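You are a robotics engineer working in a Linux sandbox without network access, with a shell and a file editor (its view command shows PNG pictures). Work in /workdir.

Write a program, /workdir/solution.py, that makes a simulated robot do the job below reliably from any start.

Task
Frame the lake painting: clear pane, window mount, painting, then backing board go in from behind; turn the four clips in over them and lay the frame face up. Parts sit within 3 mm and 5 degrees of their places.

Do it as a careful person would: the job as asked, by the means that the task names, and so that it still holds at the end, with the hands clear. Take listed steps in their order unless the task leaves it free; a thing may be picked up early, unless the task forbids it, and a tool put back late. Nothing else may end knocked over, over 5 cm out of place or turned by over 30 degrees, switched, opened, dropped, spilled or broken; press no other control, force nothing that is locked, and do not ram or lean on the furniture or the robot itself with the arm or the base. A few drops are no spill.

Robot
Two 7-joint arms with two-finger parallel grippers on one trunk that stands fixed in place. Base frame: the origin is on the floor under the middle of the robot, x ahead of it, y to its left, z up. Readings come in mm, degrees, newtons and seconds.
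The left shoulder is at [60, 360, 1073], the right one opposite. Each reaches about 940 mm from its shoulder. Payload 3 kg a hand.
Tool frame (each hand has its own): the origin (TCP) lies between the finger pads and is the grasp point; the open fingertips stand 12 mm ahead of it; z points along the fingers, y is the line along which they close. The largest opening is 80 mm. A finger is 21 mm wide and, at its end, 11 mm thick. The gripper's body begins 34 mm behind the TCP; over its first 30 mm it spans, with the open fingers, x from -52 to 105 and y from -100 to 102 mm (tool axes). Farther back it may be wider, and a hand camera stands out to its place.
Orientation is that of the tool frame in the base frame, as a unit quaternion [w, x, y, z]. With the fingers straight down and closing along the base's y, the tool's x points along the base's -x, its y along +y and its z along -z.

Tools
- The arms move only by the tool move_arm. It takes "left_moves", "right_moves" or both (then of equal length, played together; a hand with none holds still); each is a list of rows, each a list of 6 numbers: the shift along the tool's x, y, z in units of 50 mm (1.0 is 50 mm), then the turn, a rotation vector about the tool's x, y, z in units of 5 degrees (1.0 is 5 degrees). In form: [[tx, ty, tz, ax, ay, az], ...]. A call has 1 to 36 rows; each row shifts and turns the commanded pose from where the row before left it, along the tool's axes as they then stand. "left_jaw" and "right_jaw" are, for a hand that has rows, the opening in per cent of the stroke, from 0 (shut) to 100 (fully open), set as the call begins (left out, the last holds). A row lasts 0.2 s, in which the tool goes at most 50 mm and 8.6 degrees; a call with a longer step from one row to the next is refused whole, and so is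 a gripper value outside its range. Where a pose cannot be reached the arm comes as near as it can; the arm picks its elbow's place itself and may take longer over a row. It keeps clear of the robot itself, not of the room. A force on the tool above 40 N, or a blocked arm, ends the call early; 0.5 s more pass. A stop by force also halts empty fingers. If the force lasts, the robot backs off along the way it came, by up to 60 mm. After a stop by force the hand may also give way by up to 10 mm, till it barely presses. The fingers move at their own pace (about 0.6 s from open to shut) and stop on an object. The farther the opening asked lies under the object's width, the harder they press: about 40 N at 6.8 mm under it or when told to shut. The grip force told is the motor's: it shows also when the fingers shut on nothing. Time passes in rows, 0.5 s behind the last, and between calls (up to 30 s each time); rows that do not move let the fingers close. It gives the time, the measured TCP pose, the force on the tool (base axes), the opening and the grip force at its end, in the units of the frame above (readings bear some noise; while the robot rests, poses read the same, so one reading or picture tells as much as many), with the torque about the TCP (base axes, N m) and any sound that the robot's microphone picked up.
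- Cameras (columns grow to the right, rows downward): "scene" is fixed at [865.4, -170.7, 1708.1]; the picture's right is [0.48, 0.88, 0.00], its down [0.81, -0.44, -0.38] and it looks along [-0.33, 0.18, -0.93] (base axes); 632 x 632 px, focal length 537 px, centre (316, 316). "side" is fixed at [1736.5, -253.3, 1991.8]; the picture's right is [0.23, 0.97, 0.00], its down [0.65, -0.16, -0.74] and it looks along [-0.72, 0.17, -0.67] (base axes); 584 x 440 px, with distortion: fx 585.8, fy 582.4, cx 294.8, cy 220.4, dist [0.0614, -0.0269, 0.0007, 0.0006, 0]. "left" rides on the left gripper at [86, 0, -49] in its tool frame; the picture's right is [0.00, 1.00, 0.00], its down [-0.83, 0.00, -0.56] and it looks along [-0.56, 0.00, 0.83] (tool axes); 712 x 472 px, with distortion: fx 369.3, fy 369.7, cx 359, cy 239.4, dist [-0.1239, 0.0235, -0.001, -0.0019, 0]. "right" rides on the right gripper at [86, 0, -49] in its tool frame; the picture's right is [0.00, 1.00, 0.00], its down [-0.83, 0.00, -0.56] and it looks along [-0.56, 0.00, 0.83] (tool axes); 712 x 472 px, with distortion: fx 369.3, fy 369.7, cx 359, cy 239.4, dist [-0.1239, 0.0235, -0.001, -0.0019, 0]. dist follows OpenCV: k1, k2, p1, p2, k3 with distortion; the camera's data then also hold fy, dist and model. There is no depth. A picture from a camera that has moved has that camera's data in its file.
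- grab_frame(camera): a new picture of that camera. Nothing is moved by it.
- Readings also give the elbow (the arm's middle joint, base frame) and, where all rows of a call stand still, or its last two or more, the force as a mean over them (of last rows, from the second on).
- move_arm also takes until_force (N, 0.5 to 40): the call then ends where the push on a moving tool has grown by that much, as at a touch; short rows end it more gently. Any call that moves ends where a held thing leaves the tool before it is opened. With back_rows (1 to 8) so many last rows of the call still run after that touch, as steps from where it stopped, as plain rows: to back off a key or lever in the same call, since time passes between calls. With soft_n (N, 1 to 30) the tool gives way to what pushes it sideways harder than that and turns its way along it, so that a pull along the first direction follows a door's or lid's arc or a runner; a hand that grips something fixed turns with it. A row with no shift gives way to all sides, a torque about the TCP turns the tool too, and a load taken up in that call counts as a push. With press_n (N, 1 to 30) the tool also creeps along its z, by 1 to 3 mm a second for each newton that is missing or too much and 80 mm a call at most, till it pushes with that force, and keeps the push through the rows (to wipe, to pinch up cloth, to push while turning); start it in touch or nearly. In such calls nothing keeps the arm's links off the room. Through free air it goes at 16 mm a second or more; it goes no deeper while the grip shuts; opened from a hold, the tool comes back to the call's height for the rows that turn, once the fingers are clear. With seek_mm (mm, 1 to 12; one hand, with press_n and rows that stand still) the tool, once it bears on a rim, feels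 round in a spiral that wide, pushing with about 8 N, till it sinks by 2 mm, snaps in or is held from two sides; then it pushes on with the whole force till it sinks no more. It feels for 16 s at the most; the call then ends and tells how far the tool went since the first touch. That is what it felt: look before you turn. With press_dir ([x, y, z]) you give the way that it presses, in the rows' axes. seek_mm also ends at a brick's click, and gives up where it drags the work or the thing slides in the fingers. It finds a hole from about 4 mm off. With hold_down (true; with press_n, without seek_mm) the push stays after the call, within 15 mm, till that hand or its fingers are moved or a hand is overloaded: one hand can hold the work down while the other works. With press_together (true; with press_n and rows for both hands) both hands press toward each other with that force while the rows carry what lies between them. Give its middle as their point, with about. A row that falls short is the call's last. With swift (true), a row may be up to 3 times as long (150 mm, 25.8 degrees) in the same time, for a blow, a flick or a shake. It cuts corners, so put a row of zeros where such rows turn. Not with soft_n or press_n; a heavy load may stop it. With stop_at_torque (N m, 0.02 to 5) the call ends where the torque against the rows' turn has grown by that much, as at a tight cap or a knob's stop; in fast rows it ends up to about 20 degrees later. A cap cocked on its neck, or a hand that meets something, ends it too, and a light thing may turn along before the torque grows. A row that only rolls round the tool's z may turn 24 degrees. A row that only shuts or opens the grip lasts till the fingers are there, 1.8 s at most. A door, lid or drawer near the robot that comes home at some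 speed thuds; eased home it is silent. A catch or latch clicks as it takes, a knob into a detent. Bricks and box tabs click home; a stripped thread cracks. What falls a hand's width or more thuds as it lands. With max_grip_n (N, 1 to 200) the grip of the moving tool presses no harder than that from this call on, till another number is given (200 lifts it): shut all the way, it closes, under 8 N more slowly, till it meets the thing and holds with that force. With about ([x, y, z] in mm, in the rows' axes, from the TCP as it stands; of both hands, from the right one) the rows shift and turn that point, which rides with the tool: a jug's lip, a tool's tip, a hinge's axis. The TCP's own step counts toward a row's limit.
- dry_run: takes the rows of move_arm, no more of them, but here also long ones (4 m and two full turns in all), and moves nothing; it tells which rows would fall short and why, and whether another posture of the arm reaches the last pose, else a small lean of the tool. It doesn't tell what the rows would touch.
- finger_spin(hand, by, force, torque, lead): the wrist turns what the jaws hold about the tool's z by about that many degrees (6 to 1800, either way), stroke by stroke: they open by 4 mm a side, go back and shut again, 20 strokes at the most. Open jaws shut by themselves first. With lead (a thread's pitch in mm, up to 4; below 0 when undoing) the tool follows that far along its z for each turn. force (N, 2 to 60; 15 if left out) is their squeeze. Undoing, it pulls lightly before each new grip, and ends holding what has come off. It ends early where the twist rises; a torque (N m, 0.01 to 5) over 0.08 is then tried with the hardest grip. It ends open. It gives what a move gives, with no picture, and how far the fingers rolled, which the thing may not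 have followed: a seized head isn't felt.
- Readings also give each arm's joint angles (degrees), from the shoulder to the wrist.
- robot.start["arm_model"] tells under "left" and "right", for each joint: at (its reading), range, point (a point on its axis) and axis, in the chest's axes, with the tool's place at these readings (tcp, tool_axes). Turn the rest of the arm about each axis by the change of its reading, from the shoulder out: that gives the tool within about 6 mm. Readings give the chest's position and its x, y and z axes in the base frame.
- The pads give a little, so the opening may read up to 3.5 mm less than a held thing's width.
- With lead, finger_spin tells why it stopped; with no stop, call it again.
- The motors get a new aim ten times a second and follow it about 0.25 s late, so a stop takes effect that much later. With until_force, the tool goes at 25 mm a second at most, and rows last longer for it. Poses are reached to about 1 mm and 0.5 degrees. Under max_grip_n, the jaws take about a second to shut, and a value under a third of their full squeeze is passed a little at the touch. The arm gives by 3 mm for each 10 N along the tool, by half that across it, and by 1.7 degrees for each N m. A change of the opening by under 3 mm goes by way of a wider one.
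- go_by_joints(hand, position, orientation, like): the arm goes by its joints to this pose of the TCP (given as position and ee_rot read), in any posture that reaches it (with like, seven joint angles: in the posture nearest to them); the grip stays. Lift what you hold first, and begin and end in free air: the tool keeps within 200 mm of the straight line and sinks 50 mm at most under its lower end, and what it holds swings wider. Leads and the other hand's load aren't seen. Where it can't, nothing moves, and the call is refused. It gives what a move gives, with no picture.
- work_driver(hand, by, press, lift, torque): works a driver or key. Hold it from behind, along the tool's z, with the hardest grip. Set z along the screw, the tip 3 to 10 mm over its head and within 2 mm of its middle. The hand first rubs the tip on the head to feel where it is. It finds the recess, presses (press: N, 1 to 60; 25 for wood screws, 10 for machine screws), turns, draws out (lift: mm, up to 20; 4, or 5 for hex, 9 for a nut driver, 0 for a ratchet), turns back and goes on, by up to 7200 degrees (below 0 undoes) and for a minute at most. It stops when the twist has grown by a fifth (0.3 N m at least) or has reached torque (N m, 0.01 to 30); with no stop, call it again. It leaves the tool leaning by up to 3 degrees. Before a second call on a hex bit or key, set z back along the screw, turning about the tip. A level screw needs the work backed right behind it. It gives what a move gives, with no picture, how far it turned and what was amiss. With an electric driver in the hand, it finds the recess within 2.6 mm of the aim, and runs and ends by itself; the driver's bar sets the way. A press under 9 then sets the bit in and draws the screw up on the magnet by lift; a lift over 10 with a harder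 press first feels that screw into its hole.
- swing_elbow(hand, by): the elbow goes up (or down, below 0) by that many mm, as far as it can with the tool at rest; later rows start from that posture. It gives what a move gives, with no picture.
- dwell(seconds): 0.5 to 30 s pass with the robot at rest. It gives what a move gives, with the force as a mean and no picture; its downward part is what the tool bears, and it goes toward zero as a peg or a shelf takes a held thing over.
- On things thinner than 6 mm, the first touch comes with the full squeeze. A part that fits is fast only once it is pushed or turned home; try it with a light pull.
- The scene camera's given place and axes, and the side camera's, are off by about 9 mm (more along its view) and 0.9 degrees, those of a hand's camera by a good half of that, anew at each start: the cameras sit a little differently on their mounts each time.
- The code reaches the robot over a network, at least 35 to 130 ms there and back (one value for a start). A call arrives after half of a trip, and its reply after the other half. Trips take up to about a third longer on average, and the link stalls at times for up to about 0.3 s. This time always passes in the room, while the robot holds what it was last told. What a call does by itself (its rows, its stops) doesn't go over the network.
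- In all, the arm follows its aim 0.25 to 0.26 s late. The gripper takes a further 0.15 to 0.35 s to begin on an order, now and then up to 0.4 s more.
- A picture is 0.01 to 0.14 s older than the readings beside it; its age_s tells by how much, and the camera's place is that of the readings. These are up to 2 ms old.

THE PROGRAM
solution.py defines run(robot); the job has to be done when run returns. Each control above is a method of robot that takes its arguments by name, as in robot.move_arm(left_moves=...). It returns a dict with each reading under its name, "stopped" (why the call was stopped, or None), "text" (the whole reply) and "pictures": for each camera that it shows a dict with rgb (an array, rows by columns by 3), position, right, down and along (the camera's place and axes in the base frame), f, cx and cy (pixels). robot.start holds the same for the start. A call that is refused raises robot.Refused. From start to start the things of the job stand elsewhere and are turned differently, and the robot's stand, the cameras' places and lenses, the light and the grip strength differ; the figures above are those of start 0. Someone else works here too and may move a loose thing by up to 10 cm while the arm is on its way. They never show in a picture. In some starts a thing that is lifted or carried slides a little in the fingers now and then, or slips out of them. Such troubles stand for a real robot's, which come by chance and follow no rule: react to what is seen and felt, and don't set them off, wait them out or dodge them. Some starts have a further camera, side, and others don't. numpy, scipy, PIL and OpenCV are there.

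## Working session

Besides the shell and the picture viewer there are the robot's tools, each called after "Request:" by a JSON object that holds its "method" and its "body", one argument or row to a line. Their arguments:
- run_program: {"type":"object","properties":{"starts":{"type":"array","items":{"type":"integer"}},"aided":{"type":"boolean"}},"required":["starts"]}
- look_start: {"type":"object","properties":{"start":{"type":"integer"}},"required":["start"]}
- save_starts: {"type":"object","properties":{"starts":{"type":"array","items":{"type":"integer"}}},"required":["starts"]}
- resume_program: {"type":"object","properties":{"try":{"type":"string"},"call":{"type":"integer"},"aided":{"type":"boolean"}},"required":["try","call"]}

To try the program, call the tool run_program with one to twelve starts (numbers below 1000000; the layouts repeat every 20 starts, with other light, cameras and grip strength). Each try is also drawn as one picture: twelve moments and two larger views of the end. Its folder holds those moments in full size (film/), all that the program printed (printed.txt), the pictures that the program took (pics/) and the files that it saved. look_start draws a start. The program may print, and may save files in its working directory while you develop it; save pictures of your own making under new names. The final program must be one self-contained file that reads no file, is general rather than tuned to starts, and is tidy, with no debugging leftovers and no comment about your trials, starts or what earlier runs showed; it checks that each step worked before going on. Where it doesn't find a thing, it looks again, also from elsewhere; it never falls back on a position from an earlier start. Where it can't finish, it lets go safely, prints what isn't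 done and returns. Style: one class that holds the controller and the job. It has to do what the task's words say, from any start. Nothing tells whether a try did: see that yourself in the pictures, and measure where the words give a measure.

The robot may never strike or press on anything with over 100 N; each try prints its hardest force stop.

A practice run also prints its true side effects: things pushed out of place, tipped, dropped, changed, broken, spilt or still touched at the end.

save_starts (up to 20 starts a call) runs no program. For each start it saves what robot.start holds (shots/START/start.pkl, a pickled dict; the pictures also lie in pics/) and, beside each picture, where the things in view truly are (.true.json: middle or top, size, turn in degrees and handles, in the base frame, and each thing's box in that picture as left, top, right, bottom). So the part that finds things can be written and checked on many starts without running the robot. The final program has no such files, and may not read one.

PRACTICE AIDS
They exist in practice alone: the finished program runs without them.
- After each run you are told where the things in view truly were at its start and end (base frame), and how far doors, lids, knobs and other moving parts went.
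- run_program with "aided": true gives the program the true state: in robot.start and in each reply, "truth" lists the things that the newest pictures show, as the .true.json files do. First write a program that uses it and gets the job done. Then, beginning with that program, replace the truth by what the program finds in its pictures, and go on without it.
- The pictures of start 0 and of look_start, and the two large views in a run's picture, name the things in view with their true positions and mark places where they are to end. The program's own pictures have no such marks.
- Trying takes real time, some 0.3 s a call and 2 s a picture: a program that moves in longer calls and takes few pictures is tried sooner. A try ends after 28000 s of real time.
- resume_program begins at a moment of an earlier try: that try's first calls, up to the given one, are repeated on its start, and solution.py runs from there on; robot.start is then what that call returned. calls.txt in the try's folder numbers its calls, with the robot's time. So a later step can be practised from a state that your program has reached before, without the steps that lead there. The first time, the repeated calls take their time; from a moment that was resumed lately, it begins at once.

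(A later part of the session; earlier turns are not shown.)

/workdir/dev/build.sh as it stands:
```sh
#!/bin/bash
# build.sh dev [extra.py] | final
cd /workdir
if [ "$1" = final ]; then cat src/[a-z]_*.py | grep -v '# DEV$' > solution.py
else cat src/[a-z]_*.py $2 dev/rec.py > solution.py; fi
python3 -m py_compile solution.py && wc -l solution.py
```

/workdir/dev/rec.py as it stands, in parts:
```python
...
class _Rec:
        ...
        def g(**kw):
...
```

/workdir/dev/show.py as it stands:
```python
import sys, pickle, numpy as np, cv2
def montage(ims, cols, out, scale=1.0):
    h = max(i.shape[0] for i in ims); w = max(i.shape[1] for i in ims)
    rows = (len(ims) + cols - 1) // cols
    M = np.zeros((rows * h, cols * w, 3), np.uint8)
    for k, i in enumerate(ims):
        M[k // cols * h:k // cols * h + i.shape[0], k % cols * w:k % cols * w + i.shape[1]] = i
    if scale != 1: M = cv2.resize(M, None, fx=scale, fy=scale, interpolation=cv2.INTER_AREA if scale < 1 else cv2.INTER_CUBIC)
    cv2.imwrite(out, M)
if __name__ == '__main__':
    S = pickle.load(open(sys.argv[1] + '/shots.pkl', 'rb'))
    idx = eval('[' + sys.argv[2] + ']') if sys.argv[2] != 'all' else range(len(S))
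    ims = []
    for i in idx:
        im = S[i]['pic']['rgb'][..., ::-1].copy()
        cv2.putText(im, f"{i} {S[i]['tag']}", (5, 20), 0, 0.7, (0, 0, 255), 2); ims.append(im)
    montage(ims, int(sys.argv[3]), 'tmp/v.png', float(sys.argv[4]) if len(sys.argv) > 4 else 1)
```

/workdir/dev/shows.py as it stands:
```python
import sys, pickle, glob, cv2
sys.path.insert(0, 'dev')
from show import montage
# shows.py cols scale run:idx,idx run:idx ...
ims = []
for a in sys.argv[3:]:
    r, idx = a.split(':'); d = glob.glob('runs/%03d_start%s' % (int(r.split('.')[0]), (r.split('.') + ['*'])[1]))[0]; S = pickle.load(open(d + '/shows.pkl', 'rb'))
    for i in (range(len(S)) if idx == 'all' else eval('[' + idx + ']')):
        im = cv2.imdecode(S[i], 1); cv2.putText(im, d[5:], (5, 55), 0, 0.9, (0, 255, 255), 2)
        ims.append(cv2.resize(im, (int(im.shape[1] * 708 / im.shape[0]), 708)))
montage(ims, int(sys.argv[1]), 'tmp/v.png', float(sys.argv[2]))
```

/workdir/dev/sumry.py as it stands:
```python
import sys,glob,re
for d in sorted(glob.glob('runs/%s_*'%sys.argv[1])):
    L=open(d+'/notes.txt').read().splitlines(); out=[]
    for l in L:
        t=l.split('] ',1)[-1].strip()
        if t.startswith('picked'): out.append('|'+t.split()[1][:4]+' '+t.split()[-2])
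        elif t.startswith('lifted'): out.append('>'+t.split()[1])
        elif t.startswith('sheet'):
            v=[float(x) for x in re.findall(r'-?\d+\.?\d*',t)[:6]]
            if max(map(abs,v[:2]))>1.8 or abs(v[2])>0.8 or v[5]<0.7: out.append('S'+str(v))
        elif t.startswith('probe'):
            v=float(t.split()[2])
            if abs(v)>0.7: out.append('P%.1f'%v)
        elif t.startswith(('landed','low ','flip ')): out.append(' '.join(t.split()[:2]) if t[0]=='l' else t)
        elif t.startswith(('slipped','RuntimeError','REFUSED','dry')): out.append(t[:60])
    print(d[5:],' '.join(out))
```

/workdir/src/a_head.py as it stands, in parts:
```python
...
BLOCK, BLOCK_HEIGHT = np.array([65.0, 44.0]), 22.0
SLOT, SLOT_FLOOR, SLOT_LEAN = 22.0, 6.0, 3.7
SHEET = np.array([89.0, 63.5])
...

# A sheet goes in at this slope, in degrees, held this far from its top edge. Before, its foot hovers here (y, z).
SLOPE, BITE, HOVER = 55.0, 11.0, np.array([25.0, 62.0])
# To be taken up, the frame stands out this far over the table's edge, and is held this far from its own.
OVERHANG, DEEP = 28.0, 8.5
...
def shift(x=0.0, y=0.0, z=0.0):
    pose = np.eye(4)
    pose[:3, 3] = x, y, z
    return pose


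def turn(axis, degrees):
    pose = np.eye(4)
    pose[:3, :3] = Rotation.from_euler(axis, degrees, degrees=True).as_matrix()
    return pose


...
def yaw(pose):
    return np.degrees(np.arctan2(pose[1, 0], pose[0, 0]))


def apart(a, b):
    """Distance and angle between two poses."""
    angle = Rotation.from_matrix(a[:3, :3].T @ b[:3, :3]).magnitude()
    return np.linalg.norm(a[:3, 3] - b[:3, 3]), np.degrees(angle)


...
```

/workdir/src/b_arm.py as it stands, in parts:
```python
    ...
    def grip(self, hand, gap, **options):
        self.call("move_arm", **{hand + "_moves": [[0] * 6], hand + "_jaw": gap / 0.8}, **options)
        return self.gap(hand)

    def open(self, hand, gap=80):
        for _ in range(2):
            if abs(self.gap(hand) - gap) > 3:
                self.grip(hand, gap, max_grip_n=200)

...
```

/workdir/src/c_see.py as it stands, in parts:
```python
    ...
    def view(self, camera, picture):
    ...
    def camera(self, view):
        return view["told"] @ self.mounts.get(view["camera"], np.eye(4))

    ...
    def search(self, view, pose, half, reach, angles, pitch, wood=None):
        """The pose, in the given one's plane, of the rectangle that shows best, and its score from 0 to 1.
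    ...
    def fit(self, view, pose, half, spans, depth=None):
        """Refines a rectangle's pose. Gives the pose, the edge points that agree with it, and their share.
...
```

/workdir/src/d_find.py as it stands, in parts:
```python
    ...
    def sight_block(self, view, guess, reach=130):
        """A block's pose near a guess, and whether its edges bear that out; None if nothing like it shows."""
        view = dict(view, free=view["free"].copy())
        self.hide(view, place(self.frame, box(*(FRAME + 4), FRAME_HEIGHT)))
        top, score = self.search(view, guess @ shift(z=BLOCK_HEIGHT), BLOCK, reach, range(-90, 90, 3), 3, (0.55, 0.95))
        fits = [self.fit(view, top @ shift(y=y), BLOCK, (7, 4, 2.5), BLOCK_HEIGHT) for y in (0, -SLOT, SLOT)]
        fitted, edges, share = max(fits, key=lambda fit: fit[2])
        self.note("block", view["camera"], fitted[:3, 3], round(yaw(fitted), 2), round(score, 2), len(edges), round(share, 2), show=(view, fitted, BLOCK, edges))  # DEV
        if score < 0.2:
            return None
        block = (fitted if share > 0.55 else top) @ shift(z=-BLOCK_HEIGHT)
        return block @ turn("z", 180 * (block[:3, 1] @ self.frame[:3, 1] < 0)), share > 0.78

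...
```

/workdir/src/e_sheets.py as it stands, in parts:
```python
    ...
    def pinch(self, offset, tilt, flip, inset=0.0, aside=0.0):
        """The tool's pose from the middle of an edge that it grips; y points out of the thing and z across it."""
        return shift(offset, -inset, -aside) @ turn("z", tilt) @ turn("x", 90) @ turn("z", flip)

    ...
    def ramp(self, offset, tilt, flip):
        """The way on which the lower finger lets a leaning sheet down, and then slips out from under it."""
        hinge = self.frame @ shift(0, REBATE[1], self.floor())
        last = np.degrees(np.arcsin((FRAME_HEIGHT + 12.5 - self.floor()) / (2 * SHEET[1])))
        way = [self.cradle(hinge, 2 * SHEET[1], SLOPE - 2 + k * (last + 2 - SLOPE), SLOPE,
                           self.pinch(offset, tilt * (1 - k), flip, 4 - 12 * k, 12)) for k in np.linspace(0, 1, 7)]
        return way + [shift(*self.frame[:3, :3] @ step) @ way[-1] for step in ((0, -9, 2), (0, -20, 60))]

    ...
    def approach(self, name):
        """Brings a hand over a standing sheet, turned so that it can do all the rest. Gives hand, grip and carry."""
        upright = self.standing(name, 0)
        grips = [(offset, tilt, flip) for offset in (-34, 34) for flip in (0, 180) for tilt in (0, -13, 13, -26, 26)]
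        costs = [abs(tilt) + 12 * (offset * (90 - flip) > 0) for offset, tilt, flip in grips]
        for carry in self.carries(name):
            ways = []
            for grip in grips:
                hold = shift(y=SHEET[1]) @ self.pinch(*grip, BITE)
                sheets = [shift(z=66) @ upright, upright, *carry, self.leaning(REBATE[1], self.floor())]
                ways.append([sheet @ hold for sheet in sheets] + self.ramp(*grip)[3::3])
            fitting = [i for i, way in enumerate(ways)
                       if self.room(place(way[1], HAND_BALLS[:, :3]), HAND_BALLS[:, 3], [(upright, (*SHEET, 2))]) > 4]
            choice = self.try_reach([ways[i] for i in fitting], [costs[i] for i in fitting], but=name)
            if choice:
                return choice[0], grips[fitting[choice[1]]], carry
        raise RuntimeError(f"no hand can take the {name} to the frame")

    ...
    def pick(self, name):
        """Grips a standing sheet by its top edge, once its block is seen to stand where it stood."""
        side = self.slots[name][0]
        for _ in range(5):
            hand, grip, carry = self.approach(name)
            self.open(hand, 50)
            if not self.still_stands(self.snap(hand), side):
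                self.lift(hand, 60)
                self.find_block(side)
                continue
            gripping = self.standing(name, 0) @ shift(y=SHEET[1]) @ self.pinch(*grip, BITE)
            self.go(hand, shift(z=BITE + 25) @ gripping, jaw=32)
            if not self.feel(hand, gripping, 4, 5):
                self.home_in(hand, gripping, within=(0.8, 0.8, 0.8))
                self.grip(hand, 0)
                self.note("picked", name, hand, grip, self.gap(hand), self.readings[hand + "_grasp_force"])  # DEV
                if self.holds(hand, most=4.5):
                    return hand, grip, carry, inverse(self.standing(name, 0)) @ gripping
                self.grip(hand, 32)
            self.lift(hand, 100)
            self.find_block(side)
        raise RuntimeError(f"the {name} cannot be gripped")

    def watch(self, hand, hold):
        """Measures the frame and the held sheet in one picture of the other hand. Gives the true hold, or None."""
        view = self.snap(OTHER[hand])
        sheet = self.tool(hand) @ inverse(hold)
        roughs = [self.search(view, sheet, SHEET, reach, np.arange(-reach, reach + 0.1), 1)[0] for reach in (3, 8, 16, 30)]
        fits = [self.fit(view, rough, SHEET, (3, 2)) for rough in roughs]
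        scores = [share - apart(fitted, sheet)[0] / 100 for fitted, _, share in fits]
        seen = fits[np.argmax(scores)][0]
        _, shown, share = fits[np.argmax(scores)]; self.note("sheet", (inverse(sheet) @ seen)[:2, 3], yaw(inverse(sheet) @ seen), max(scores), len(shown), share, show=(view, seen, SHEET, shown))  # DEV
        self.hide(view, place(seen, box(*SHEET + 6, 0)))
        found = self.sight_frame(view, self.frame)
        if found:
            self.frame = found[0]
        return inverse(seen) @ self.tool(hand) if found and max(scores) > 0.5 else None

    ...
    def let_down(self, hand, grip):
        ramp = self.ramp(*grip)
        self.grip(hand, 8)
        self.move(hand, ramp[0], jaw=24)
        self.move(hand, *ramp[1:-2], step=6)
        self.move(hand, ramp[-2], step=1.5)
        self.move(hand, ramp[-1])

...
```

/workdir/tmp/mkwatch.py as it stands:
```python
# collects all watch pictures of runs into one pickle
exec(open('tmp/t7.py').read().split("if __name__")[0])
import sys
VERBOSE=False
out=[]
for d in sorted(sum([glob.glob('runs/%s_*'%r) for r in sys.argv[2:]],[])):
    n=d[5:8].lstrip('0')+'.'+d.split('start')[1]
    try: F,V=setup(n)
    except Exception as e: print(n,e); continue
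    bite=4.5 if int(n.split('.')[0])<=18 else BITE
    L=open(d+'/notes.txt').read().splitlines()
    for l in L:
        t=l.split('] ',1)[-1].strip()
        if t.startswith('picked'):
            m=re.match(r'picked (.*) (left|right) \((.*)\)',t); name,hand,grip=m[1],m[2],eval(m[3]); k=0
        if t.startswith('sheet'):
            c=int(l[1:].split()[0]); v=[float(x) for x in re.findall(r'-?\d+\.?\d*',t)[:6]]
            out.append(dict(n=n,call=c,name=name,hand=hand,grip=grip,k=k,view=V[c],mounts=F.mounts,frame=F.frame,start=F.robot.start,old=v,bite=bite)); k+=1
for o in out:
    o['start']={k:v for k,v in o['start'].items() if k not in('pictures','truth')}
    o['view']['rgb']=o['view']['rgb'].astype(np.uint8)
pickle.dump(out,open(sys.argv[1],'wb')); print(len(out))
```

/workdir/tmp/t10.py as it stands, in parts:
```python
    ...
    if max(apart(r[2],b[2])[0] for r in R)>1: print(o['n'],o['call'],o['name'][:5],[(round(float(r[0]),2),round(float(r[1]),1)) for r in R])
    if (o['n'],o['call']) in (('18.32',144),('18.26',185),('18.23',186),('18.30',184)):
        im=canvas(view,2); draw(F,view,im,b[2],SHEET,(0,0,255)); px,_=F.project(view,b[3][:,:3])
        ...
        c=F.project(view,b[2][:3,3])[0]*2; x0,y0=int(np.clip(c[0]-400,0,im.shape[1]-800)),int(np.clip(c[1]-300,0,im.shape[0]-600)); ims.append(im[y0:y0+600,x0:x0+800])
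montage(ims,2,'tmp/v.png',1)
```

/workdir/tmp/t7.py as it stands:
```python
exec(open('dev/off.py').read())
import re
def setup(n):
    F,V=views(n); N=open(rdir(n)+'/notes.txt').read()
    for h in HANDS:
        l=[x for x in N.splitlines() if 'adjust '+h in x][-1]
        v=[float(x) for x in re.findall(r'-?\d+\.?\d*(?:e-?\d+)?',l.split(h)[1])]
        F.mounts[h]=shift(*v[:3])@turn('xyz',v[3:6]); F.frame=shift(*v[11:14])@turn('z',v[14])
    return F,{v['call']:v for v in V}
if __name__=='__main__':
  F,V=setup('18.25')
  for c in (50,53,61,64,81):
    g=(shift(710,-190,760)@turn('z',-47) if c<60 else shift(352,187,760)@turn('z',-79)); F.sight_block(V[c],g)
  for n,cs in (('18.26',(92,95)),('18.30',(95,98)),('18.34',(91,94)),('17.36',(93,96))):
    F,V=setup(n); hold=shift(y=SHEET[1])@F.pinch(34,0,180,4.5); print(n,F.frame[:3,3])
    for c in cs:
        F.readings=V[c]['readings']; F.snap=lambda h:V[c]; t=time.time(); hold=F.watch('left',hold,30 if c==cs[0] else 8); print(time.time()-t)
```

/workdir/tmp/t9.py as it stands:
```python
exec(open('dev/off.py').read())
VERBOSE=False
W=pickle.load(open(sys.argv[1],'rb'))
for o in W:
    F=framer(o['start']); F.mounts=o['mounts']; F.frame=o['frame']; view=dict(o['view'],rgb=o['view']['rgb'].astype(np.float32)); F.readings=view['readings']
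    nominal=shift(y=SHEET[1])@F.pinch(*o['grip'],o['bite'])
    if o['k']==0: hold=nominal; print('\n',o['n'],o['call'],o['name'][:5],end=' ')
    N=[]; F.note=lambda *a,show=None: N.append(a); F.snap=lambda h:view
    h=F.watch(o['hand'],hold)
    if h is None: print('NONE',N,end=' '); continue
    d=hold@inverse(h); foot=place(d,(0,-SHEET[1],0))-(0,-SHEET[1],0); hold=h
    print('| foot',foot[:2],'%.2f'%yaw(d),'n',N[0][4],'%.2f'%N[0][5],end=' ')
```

```bash
cd /workdir; python3 dev/sumry.py 019; grep -v "reach" runs/019_start43/notes.txt | sed -n '/picked painting/,$p' | cut -c1-170 | head -50; grep block runs/019_start44/notes.txt | cut -c1-150; grep -v "reach" runs/019_start51/notes.txt | sed -n '/picked painting/,$p' | cut -c1-170 | head -30
```

```text
019_start40 P-0.8 |clea 1.30 >1.30 |wind 1.40 >1.40 |pain 1.10 >1.10 S[0.08, -2.49, -0.23, 0.78, 21.0, 0.81] |back 2.40 >2.40 flip left (20, 180, 22, -180, 140) 28.86 landed 1.53 low 22.50
019_start41 |clea 1.30 >1.30 |wind 1.20 >1.20 |pain 1.20 >1.20 |back 2.40 >2.40 flip left (-20, 180, 22, 180, 140) 28.68 landed 5.13 low 21.60
019_start42 |clea 1.00 >1.00 S[-1.05, 2.59, -0.13, 0.78, 21.0, 0.81] S[-0.09, -3.34, 0.21, 0.97, 18.0, 1.0] |wind 0.80 >0.80 |pain 0.80 >0.80 S[0.21, -0.24, 0.23, 0.68, 13.0, 0.68] |back 2.30 >2.30 flip left (-20, 180, 22, -180, 140) 28.73 landed 2.43 low 22.00
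019_start43 |clea 0.90 >0.90 S[0.21, -4.3, -1.49, 0.55, 16.0, 0.59] S[-0.78, 1.24, 1.67, 0.78, 19.0, 0.79] |wind 1.10 >1.10 |pain 1.10 >1.00 S[11.33, -21.45, 10.1, 0.36, 18.0, 0.6] S[11.14, -21.53, 9.93, 0.16, 13.0, 0.41] S[11.64, -21.39, 10.11, 0.34, 17.0, 0.59] S[11.6, -21.25, 10.07, 0.36, 18.0, 0.6] S[11.46, -21.86, 10.11, 0.29, 16.0, 0.53] RuntimeError: the painting does not go into the rebate
019_start44 RuntimeError: no block is to be seen to the left of the fram
019_start45 |clea 1.40 >1.40 |wind 1.50 >1.50 |pain 1.00 >1.00 |back 2.40 >2.40 flip left (20, 180, 22, -180, 140) 28.49 landed 3.83 low 22.10
019_start46 |clea 1.20 >1.20 S[3.55, -5.85, 3.01, 0.93, 27.0, 1.0] |wind 1.00 >1.00 S[10.25, -17.65, 12.61, 0.8, 35.0, 1.0] |pain 1.30 >1.30 S[1.17, -1.89, -0.32, 0.67, 18.0, 0.69] |back 2.60 >2.60 flip left (-20, 180, 22, -180, 140) 27.84 landed 1.13 low 22.40
019_start47 P-0.7 |clea 1.40 >1.40 |wind 1.30 >1.30 |pain 1.40 >1.40 |back 2.20 >2.20 S[2.18, -2.26, 1.94, 0.94, 33.0, 0.97] flip left (-20, 180, 22, -180, 140) 26.35 landed 1.23 low 22.80
019_start48 |clea 1.20 >1.20 |wind 0.80 >0.80 |pain 1.20 >1.20 S[2.61, -2.54, 2.56, 0.93, 33.0, 0.97] |back 2.40 >2.40 flip left (20, 180, 22, -180, 140) 27.61 landed 2.33 low 21.70
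019_start49 |clea 1.40 >1.40 S[-0.17, -1.93, 0.49, 0.87, 23.0, 0.88] |wind 1.20 >1.20 |pain 1.30 >1.30 S[3.12, -5.44, 3.1, 0.64, 19.0, 0.7] S[-0.07, -0.52, 0.23, 0.63, 16.0, 0.64] |back 2.10 >2.10 flip left (-20, 180, 22, -180, 140) 28.01 landed 1.13 low 22.70
019_start50 P-0.8 |clea 1.40 >1.40 |wind 1.10 >1.10 |pain 1.00 >1.00 S[7.81, -12.87, 8.4, 0.74, 24.0, 0.89] S[-1.59, -0.89, 0.06, 0.64, 21.0, 0.66] |back 2.30 >2.30 flip left (-20, 180, 22, -180, 140) 27.43 landed 1.73 low 22.10
019_start51 P-0.8 |clea 1.60 >1.60 S[3.77, -4.84, 3.41, 0.94, 27.0, 1.0] |wind 1.20 >1.20 |pain 1.50 >1.00 slipped late P-1.6 P-1.6 P-1.9 P-2.0 RuntimeError: the painting does not lie in the rebate
[174 t=246] picked painting left (34, 0, 180) 1.10 42.60
[175 t=248] lifted 1.00
[182 t=260] sheet [ 11.33 -21.45] 10.10 0.36 18 0.60 #28
[182 t=260] frame right [577.63 -62.11 777.9 ] -38.91 34 1.00 #29
[185 t=262] sheet [ 11.14 -21.53] 9.93 0.16 13 0.41 #30
[185 t=262] frame right [577.6  -62.08 777.9 ] -38.94 35 1.00 #31
[188 t=265] sheet [ 11.64 -21.39] 10.11 0.34 17 0.59 #32
[188 t=265] frame right [577.63 -62.13 777.9 ] -38.91 35 1.00 #33
[191 t=268] sheet [ 11.6  -21.25] 10.07 0.36 18 0.60 #34
[191 t=268] frame right [577.66 -62.14 777.9 ] -38.93 33 1.00 #35
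[194 t=270] sheet [ 11.46 -21.86] 10.11 0.29 16 0.53 #36
[194 t=270] frame right [577.63 -62.08 777.9 ] -38.93 33 1.00 #37
[195 t=272] Traceback (most recent call last):
  File "solution.py", line 1246, in run
    self.insert(name)
    ~~~~~~~~~~~^^^^^^
  File "solution.py", line 995, in insert
    and self.set_foot(hand, hold, name)):
        ~~~~~~~~~~~~~^^^^^^^^^^^^^^^^^^
  File "solution.py", line 944, in set_foot
    raise RuntimeError(f"the {name} does not go into the rebate")
RuntimeError: the painting does not go into the rebate

[196]    stop move_arm: stopped in row 8 (left hand): the force on the tool changed by as much as was asked; the commanded pose now li
[52 t=80] block right [ 850.57 -156.03  781.87] -55.98 0.47 30 1.00 #11
[55 t=83] block right [ 850.56 -156.18  781.87] -55.99 0.67 30 1.00 #12
[63 t=94] block left [536.93 236.44 781.87] -43.26 0.30 30 1.00 #14
[66 t=98] block left [536.1  266.28 781.87] -133.34 0.19 12 0.40 #15
[69 t=101] block left [537.57 237.14 781.87] -43.30 0.22 26 0.87 #16
[72 t=105] block left [535.98 266.2  781.87] -133.34 0.16 12 0.40 #17
[75 t=108] block left [809.6  325.18 781.87] 10.09 0.05 0 0.00 #18
[78 t=111] block left [539.02 239.03 781.87] -43.29 0.22 19 0.63 #19
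    self.find_block(hand)
  File "solution.py", line 720, in find_block
    raise RuntimeError(f"no block is to be seen to the {hand} of the frame")
RuntimeError: no block is to be seen to the left of the frame
[169 t=249] picked painting left (34, 0, 180) 1.50 22.10
[170 t=251] lifted 1.00
[171]    stop move_arm: stopped in row 7 (left hand): the held thing left the tool; the commanded pose is now the measured one
[171 t=253] slipped late
[181]    stop move_arm: stopped in row 11 (left hand): the force on the tool changed by as much as was asked; the commanded pose now l
[181 t=265] probe left -1.60 [0.1, -0.5, 1.1]
[186]    stop move_arm: stopped in row 11 (left hand): the force on the tool changed by as much as was asked; the commanded pose now l
[186 t=272] probe left -1.60 [0.4, -0.2, 0.4]
[191 t=277] frame left [514.97 -44.44 777.8 ] -38.18 54 1.00 #28
[195]    stop move_arm: stopped in row 11 (left hand): the force on the tool changed by as much as was asked; the commanded pose now l
[195 t=285] probe left -1.90 [0.3, 0.0, 1.4]
[200]    stop move_arm: stopped in row 12 (left hand): the force on the tool changed by as much as was asked; the commanded pose now l
[200 t=292] probe left -2.00 [0.2, -0.5, 0.2]
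[205 t=298] frame left [515.19 -44.46 777.8 ] -38.16 54 1.00 #29
[205 t=298] Traceback (most recent call last):
  File "solution.py", line 1246, in run
    self.insert(name)
    ~~~~~~~~~~~^^^^^^
  File "solution.py", line 1003, in insert
    raise RuntimeError(f"the {name} does not lie in the rebate")
RuntimeError: the painting does not lie in the rebate
```

```bash
cd /workdir && python3 dev/shows.py 3 0.6 19.43:28,30 19.44:14,15,16,19
```

```text
(no output)
```

View /workdir/tmp/v.png

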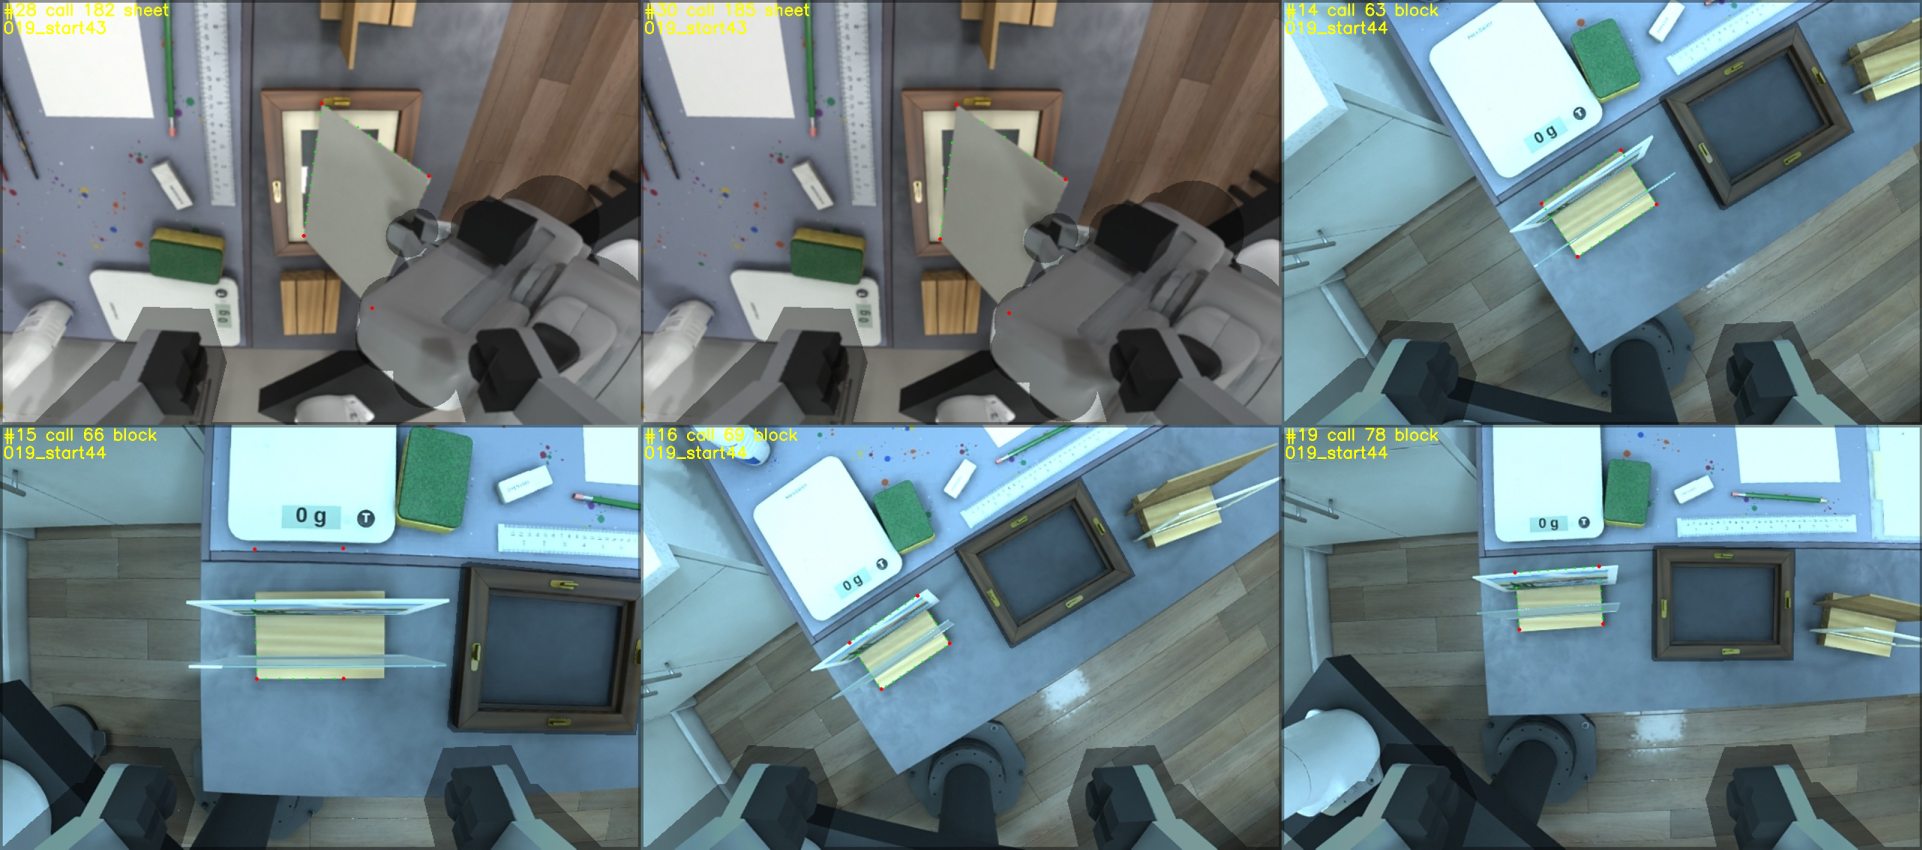

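View /workdir/runs/019_start51/film.png

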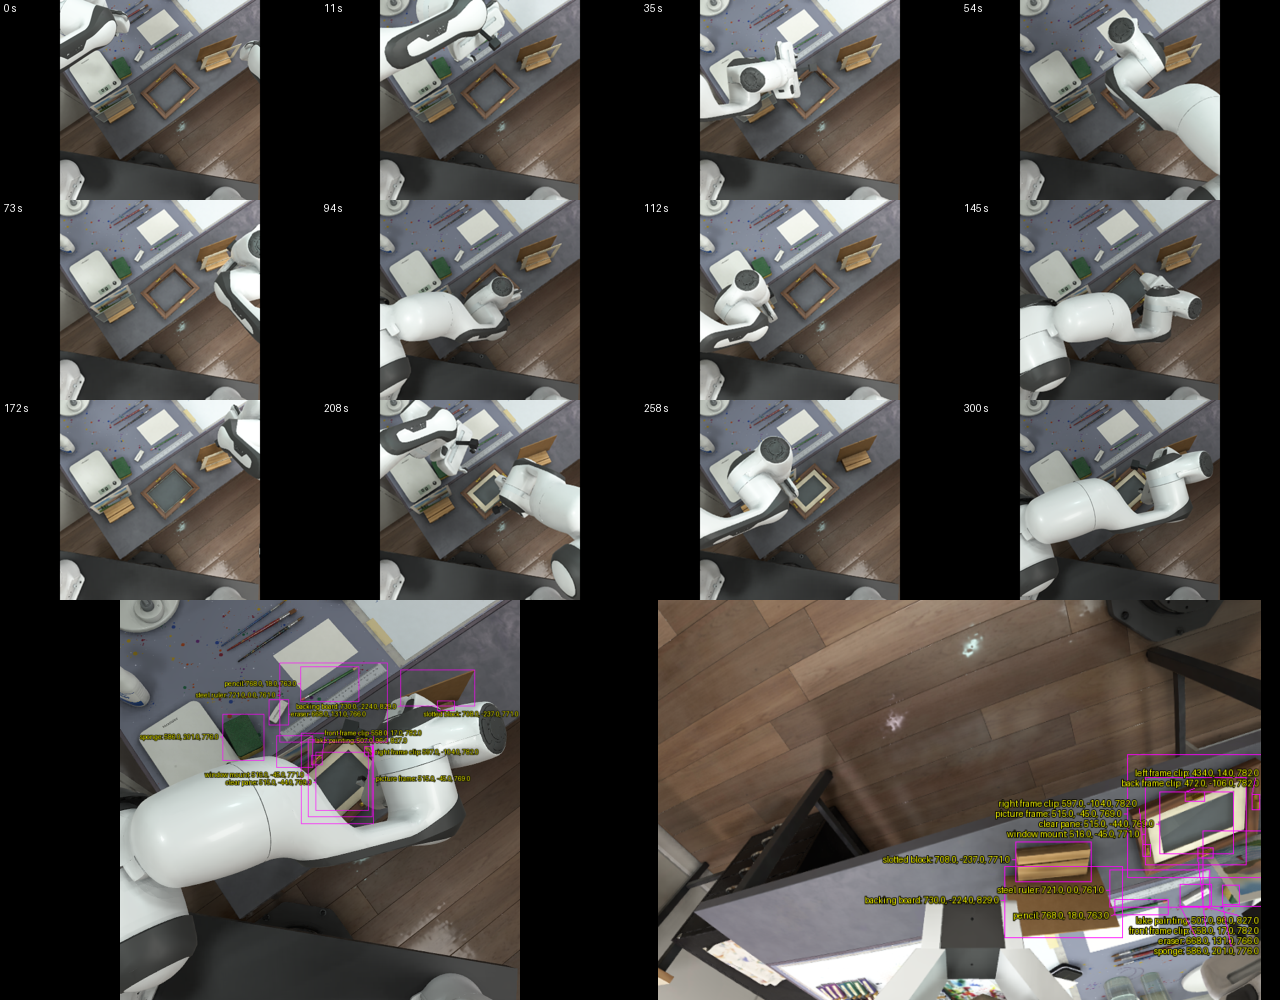

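```bash
cd /workdir && python3 - <<'EOF'
p='src/d_find.py'; s=open(p).read()
old=s[s.index("        top, score = self.search(view, guess @ shift(z=BLOCK_HEIGHT)"):s.index("        return block @ turn(\"z\", 180")]
new='''        roughs = [self.search(view, guess @ shift(z=BLOCK_HEIGHT), BLOCK, reach, range(-90, 90, 3), 3, (low, low + 0.4))
                  for low in (0.55, 0.3, 0.1)]
        fits = [self.fit(view, top @ shift(y=y), BLOCK, (7, 4, 2.5), BLOCK_HEIGHT)
                for top, _ in roughs for y in (0, -SLOT, SLOT)]
        fitted, edges, share = max(fits, key=lambda fit: fit[2] * len(fit[1]))
        top, score = roughs[0]
        self.note("block", view["camera"], fitted[:3, 3], round(yaw(fitted), 2), round(score, 2), len(edges), round(share, 2), show=(view, fitted, BLOCK, edges))  # DEV
        if share < 0.6 and score < 0.2:
            return None
        block = (top if share < 0.6 else fitted) @ shift(z=-BLOCK_HEIGHT)
'''
s=s.replace(old,new); open(p,'w').write(s)
EOF
cat > tmp/t11.py <<'EOF'
exec(open('tmp/t7.py').read().split("if __name__")[0])
from multiprocessing import Pool
VERBOSE=False
def one(d):
    n=d[5:8].lstrip('0')+'.'+d.split('start')[1]; F,V=setup(n); out=[]; seen={}
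    for l in open(d+'/notes.txt').read().splitlines():
        t=l.split('] ',1)[-1].strip()
        if t.startswith('block'):
            c=int(l[1:].split()[0]); hand=t.split()[1]; v=V[c]; cam=F.camera(v)
            hit=cam[:3,3]+cam[:3,2]*(782-cam[2,3])/cam[2,2]; g=F.frame.copy(); g[:2,3]=hit[:2]
            N=[]; F.note=lambda *a,show=None: N.append(a); r=F.sight_block(v,g,(cam[2,3]-782)/2.5); a=N[0]
            out.append('%s%d [%.0f %.0f %.0f] %.2f n%d %.2f'%(hand[0],c,a[2][0],a[2][1],a[3],a[4],a[5],a[6]))
    return n+' '+' | '.join(out)
with Pool(4) as p:
    for s in p.map(one,sorted(sum([glob.glob('runs/%s_*'%r) for r in sys.argv[1:]],[]))): print(s)
EOF
nproc; time OMP_NUM_THREADS=1 python3 tmp/t11.py 017 018 019
```

```text
2
17.20 r54 [825 -144 -44] 0.55 n30 1.00 | r57 [825 -144 -44] 0.61 n30 1.00 | l65 [502 204 -43] 0.63 n30 1.00 | l68 [502 204 -43] 0.65 n30 1.00 | r140 [825 -144 -44] 0.66 n30 1.00 | r155 [825 -144 -44] 0.65 n30 1.00 | r170 [826 -144 -44] 0.64 n30 1.00 | r185 [825 -144 -44] 0.64 n30 1.00 | r200 [825 -144 -44] 0.63 n30 1.00
17.21 r50 [737 -241 -54] 0.51 n30 1.00 | r53 [738 -241 -54] 0.60 n30 1.00 | l64 [754 255 -94] 0.42 n30 1.00 | l67 [754 255 -94] 0.54 n30 1.00
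17.22 r50 [733 -203 -78] 0.55 n30 1.00 | r53 [733 -203 -78] 0.57 n30 1.00 | l62 [423 171 -44] 0.44 n22 0.73 | l65 [424 171 -45] 0.51 n29 0.97
17.24 r52 [851 -156 -56] 0.45 n30 1.00 | r55 [851 -156 -56] 0.66 n30 1.00 | l63 [535 237 -43] 0.54 n30 1.00 | l66 [535 237 -43] 0.51 n30 1.00 | r138 [851 -156 -56] 0.66 n30 1.00
17.27 r49 [714 -196 -33] 0.61 n30 1.00 | r52 [714 -196 -33] 0.76 n28 0.93 | l61 [403 232 -54] 0.58 n22 0.73 | l64 [403 233 -54] 0.67 n30 1.00
17.36 r51 [581 -214 -110] 0.47 n19 0.63 | r54 [582 -214 -110] 0.43 n30 1.00 | l61 [541 300 -70] 0.49 n28 0.93 | l64 [542 300 -70] 0.52 n29 0.97 | r129 [582 -214 -110] 0.54 n30 1.00 | r140 [582 -214 -110] 0.52 n30 1.00 | r151 [582 -214 -110] 0.53 n30 1.00 | r162 [582 -214 -110] 0.53 n30 1.00 | r173 [582 -214 -110] 0.53 n30 1.00
18.21 r50 [738 -241 -54] 0.51 n30 1.00 | r53 [738 -241 -54] 0.60 n30 1.00 | l64 [754 255 -94] 0.43 n30 1.00 | l67 [754 255 -94] 0.54 n30 1.00
18.22 r50 [733 -203 -78] 0.55 n30 1.00 | r53 [733 -203 -78] 0.57 n30 1.00 | l62 [424 171 -45] 0.45 n22 0.73 | l65 [424 171 -45] 0.48 n30 1.00
18.23 r51 [753 -233 -42] 0.55 n30 1.00 | r54 [752 -233 -42] 0.64 n30 1.00 | l64 [429 107 -40] 0.49 n19 0.63 | l67 [428 106 -40] 0.49 n30 1.00
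18.25 r50 [710 -191 -47] 0.46 n30 1.00 | r53 [710 -191 -47] 0.71 n30 1.00 | l61 [329 182 -79] 0.29 n30 1.00 | l64 [329 183 -79] 0.25 n30 1.00 | r73 [710 -191 -47] 0.68 n30 1.00 | l81 [329 183 -79] 0.41 n30 1.00 | r89 [710 -191 -47] 0.68 n30 1.00 | l96 [328 183 -79] 0.42 n30 1.00
18.26 r52 [771 -220 -23] 0.51 n30 1.00 | r55 [771 -220 -23] 0.63 n30 1.00 | l63 [453 182 -78] 0.42 n20 0.67 | l66 [454 182 -78] 0.46 n28 0.93
18.28 r50 [737 -219 -14] 0.59 n28 0.93 | r53 [737 -220 -14] 0.56 n30 1.00 | l61 [353 153 -52] 0.54 n30 1.00 | l64 [353 152 -52] 0.52 n30 1.00
18.29 r49 [808 -307 -41] 0.62 n30 1.00 | r52 [808 -307 -41] 0.73 n30 1.00 | l60 [463 108 -14] 0.44 n30 1.00 | l63 [463 108 -14] 0.48 n30 1.00
18.30 r53 [816 -275 -42] 0.68 n30 1.00 | r56 [816 -275 -43] 0.79 n30 1.00 | l64 [547 186 -52] 0.45 n23 0.77 | l67 [546 185 -52] 0.46 n30 1.00
18.31 r51 [708 -237 -59] 0.46 n30 1.00 | r54 [708 -237 -59] 0.65 n28 0.93 | l64 [378 164 -48] 0.49 n19 0.63 | l67 [396 180 -48] 0.46 n30 1.00
18.32 r54 [860 -201 -50] 0.54 n30 1.00 | r57 [860 -201 -50] 0.55 n30 1.00 | l65 [547 152 -80] 0.39 n19 0.63 | l68 [547 151 -80] 0.44 n28 0.93
18.34 r50 [743 -165 -59] 0.42 n30 1.00 | r53 [743 -165 -59] 0.51 n30 1.00 | l61 [451 246 -61] 0.48 n19 0.63 | l64 [451 246 -61] 0.47 n30 1.00
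18.35 r50 [755 -192 -75] 0.49 n19 0.63 | r53 [779 -186 -75] 0.47 n30 1.00 | l61 [440 183 -45] 0.53 n30 1.00 | l64 [440 183 -46] 0.58 n30 1.00
19.40 r54 [826 -144 -44] 0.56 n30 1.00 | r57 [826 -144 -44] 0.65 n30 1.00 | l65 [503 204 -43] 0.62 n30 1.00 | l68 [503 204 -43] 0.61 n30 1.00
19.41 r51 [738 -240 -54] 0.39 n30 1.00 | r54 [738 -240 -54] 0.60 n30 1.00 | l65 [754 255 -94] 0.37 n30 1.00 | l68 [755 255 -94] 0.52 n30 1.00
19.42 r50 [733 -203 -78] 0.53 n30 1.00 | r53 [733 -203 -78] 0.52 n30 1.00 | l62 [423 171 -44] 0.49 n21 0.70 | l65 [424 172 -44] 0.54 n30 1.00
19.43 r49 [752 -232 -42] 0.46 n30 1.00 | r52 [752 -232 -42] 0.58 n30 1.00 | l62 [428 106 -40] 0.52 n27 0.90 | l65 [427 106 -40] 0.49 n30 1.00
19.44 r52 [851 -156 -56] 0.46 n30 1.00 | r55 [851 -156 -56] 0.66 n30 1.00 | l63 [537 236 -43] 0.31 n30 1.00 | l66 [537 237 -43] 0.18 n30 1.00 | l69 [538 237 -44] 0.22 n26 0.87 | l72 [536 237 -43] 0.14 n30 1.00 | l75 [537 237 -43] 0.05 n27 0.90 | l78 [539 239 -43] 0.22 n19 0.63
19.45 r50 [710 -191 -47] 0.48 n22 0.73 | r53 [710 -191 -47] 0.64 n30 1.00 | l61 [329 181 -79] 0.25 n28 0.93 | l64 [329 181 -79] 0.33 n30 1.00
19.46 r49 [772 -221 -23] 0.50 n30 1.00 | r52 [771 -221 -23] 0.64 n30 1.00 | l60 [453 183 -78] 0.44 n21 0.70 | l63 [454 182 -78] 0.48 n28 0.93
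19.47 r49 [714 -195 -33] 0.57 n28 0.93 | r52 [714 -196 -33] 0.72 n30 1.00 | l62 [402 233 -54] 0.52 n22 0.73 | l65 [403 233 -54] 0.55 n29 0.97
19.48 r49 [737 -220 -14] 0.55 n28 0.93 | r52 [737 -220 -14] 0.58 n30 1.00 | l60 [354 152 -52] 0.60 n30 1.00 | l63 [354 152 -52] 0.58 n30 1.00
19.49 r50 [808 -307 -41] 0.59 n30 1.00 | r53 [808 -308 -41] 0.73 n30 1.00 | l61 [463 108 -14] 0.47 n30 1.00 | l64 [463 108 -14] 0.47 n30 1.00
19.50 r53 [816 -276 -43] 0.62 n30 1.00 | r56 [816 -276 -42] 0.75 n30 1.00 | l64 [548 187 -51] 0.51 n19 0.63 | l67 [547 185 -51] 0.56 n30 1.00
19.51 r50 [709 -237 -59] 0.51 n30 1.00 | r53 [708 -237 -59] 0.56 n30 1.00 | l62 [395 180 -48] 0.50 n19 0.63 | l65 [396 181 -48] 0.53 n30 1.00
real	0m36.041s
user	0m57.768s
sys	0m12.100s
```

```bash
cd /workdir && python3 - <<'EOF'
p='src/a_head.py'; s=open(p).read()
s=s.replace('''# A sheet goes in at this slope, in degrees, held this far from its top edge. Before, its foot hovers here (y, z).
SLOPE, BITE, HOVER = 55.0, 11.0, np.array([25.0, 62.0])
''','''# A sheet goes in at this slope, in degrees. Before, its foot hovers here (y, z).
SLOPE, HOVER = 55.0, np.array([25.0, 62.0])
# It is held this far from its top edge, the deeper the better; the mount has only its border to be held by.
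BITES, BORDER_BITE = (25.0, 17.0, 10.0), 17.0
''')
open(p,'w').write(s)
p='src/e_sheets.py'; s=open(p).read()
s=s.replace('''        grips = [(offset, tilt, flip) for offset in (-34, 34) for flip in (0, 180) for tilt in (0, -13, 13, -26, 26)]
        costs = [abs(tilt) + 12 * (offset * (90 - flip) > 0) for offset, tilt, flip in grips]
''','''        bites = [bite for bite in BITES if name != "window mount" or bite <= BORDER_BITE]
        grips = list(itertools.product((-34, 34), (0, -13, 13, -26, 26), (0, 180), bites))
        costs = [abs(tilt) + 12 * (offset * (90 - flip) > 0) - 2 * bite for offset, tilt, flip, bite in grips]
''')
s=s.replace("self.pinch(*grip, BITE)","self.pinch(*grip)")
s=s.replace("sheets = [shift(z=66) @ upright,","sheets = [shift(z=55 + grip[3]) @ upright,")
s=s.replace("self.ramp(*grip)[3::3]","self.ramp(*grip[:3])[3::3]").replace("ramp = self.ramp(*grip)","ramp = self.ramp(*grip[:3])")
s=s.replace("shift(z=BITE + 25) @ gripping","shift(z=25 + grip[3]) @ gripping")
s=s.replace('''        roughs = [self.search(view, sheet, SHEET, reach, np.arange(-reach, reach + 0.1), 1)[0] for reach in (3, 8, 16, 30)]
''','''        roughs = [self.search(view, sheet, SHEET, reach, np.arange(-angle, angle + 1), 1)[0]
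                  for reach, angle in ((3, 2), (8, 6), (16, 12), (32, 20), (55, 32))]
''')
s=s.replace("share - apart(fitted, sheet)[0] / 100 for","share - min(0.2, apart(fitted, sheet)[0] / 100) for")
s=s.replace("max(scores) > 0.5 else","max(scores) > 0.3 else")
open(p,'w').write(s)
s=open('tmp/mkwatch.py').read().replace("bite=4.5 if int(n.split('.')[0])<=18 else BITE","bite=4.5 if int(n.split('.')[0])<=18 else 11").replace("grip=grip,k=k","grip=grip[:3],k=k").replace("bite=bite))","bite=(list(grip)+[bite])[3]))"); open('tmp/mkwatch.py','w').write(s)
s=open('dev/sumry.py').read()
s=s.replace("out.append('|'+t.split()[1][:4]+' '+t.split()[-2])","g=eval(re.search(r'\\(.*\\)',t)[0]); out.append('|'+t.split()[1][:4]+' '+t.split()[2][0]+('t%d'%g[1] if g[1] else '')+' b%d '%g[-1]+t.split()[-2][:3])")
s=s.replace("out.append('S'+str(v))","a=math.radians(v[2]); px,py=g[0],63.5-g[-1]; out.append('S(%.0f %.0f %.0f° %.2f)'%(v[0]+px*math.cos(a)-py*math.sin(a)-px,v[1]+px*math.sin(a)+py*math.cos(a)-py,v[2],v[5]))").replace("import sys,","import math,sys,").replace("'>'+t.split()[1]","'>'+t.split()[1][:3]").replace("v[5]<0.7","v[5]<0.6").replace(">1.8 or abs(v[2])>0.8",">2.6 or abs(v[2])>1.2")
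open('dev/sumry.py','w').write(s)
EOF
python3 tmp/mkwatch.py tmp/watch19.pkl 019 && python3 tmp/t9.py tmp/watch19.pkl | cut -c1-200 | awk '/43 |46 |50 |42 |NONE/'; dev/build.sh dev
```

```text
87
 19.40 142 windo | foot [-1.01 -0.47] -0.60 n 35 1.00 | foot [-0.07  0.11] -0.10 n 34 1.00 
 19.41 143 windo | foot [ 0.86 -1.38] -0.12 n 27 1.00 | foot [-0.42 -0.25] -0.00 n 20 0.83 
 19.41 189 paint | foot [-2.12 -0.58] -0.57 n 23 0.92 | foot [ 0.72 -0.3 ] 0.42 n 13 0.76 
 19.41 242 backi | foot [1.73 0.02] -0.01 n 25 0.89 | foot [-0.42 -0.24] -0.08 n 21 0.88 
 19.42 89 clear | foot [-0.92 -0.25] -0.00 n 28 0.93 | foot [ 0.08 -0.63] 0.23 n 24 0.96 
 19.42 133 windo | foot [-0.17 -1.11] -0.08 n 35 1.00 | foot [ 0.04 -0.54] 0.15 n 34 1.00 
 19.42 175 paint | foot [ 0.02 -0.79] 0.07 n 26 0.93 | foot [ 0.33 -0.21] -0.01 n 16 0.67 
 19.42 216 backi | foot [-1.52 -1.22] -0.24 n 35 1.00 | foot [ 0.28 -0.11] -0.01 n 34 1.00 
 19.43 92 clear | foot [-1.47 -4.49] -1.78 n 16 0.59 | foot [1.17 1.47] 2.00 n 18 0.78 
 19.43 135 windo | foot [-1.67 -1.27] -0.40 n 35 1.00 | foot [ 0.12 -0.83] 0.18 n 34 1.00 
 19.43 182 paint | foot [ 22.49 -20.42] 10.11 n 18 0.64 | foot [-0.12 -0.04] -0.14 n 15 0.52 | foot [0.41 0.07] 0.12 n 17 0.61 | foot [-0.04  0.13] -0.04 n 18 0.64 | foot [-0.25 -0.61] -0.01 n 16 0.57
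 19.46 90 clear | foot [ 6.86 -5.81] 3.00 n 27 1.00 | foot [ 0.34 -0.72] 0.17 n 22 0.92 
 19.46 133 windo | foot [ 24.13 -16.11] 12.61 n 35 1.00 | foot [-0.05  0.05] -0.02 n 37 1.00 
 19.46 178 paint | foot [ 0.82 -1.94] -0.31 n 18 0.67 | foot [-0.52 -0.32] -0.02 n 20 0.83 
 19.46 224 backi | foot [-0.52 -1.34] 0.05 n 35 1.00 | foot [-0.09 -0.56] -0.06 n 34 1.00 
 19.50 96 clear | foot [ 0.88 -0.52] 0.00 n 20 0.74 | foot [ 0.02 -0.51] 0.10 n 21 0.91 
 19.50 141 windo | foot [-1.48 -1.15] -0.18 n 35 1.00 | foot [-0.09 -1.08] 0.07 n 28 0.82 
 19.50 185 paint | foot [ 16.87 -12.22] 8.38 n 27 0.96 | foot [-1.38 -0.94] 0.09 n 21 0.66 
 19.50 231 backi | foot [-1.7  -0.86] -0.46 n 32 1.00 | foot [ 0.08 -0.2 ] 0.22 n 33 1.00 
 19.51 89 clear | foot [ 7.52 -4.68] 3.46 n 28 1.00 | foot [ 0.03 -0.84] 0.14 n 30 1.00 
1331 solution.py
```

```bash
cd /workdir && sed -i "s/in (('18.32',144),('18.26',185),('18.23',186),('18.30',184))/in eval(sys.argv[2])/; s/montage(ims,2,'tmp\/v.png',1)/montage(ims,3 if len(ims)>4 else 2,'tmp\/v.png',0.8 if len(ims)>4 else 1)/" tmp/t10.py && python3 tmp/t10.py tmp/watch19.pkl "(('19.42',89),('19.42',92),('19.43',92),('19.43',95),('19.50',188),('19.41',192))" | grep "42 \|43 9\|50 18"
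```

```text
19.43 95 clear [(0.78, 1.8), (0.78, 1.8), (0.78, 1.8), (0.58, 29.7)]
19.45 142 windo [(1.0, 0.5), (1.0, 0.5), (1.0, 0.5), (0.86, 19.3)]
19.50 185 paint [(0.0, 3.3), (0.0, 7.4), (0.96, 15.0), (0.96, 15.0)]
```

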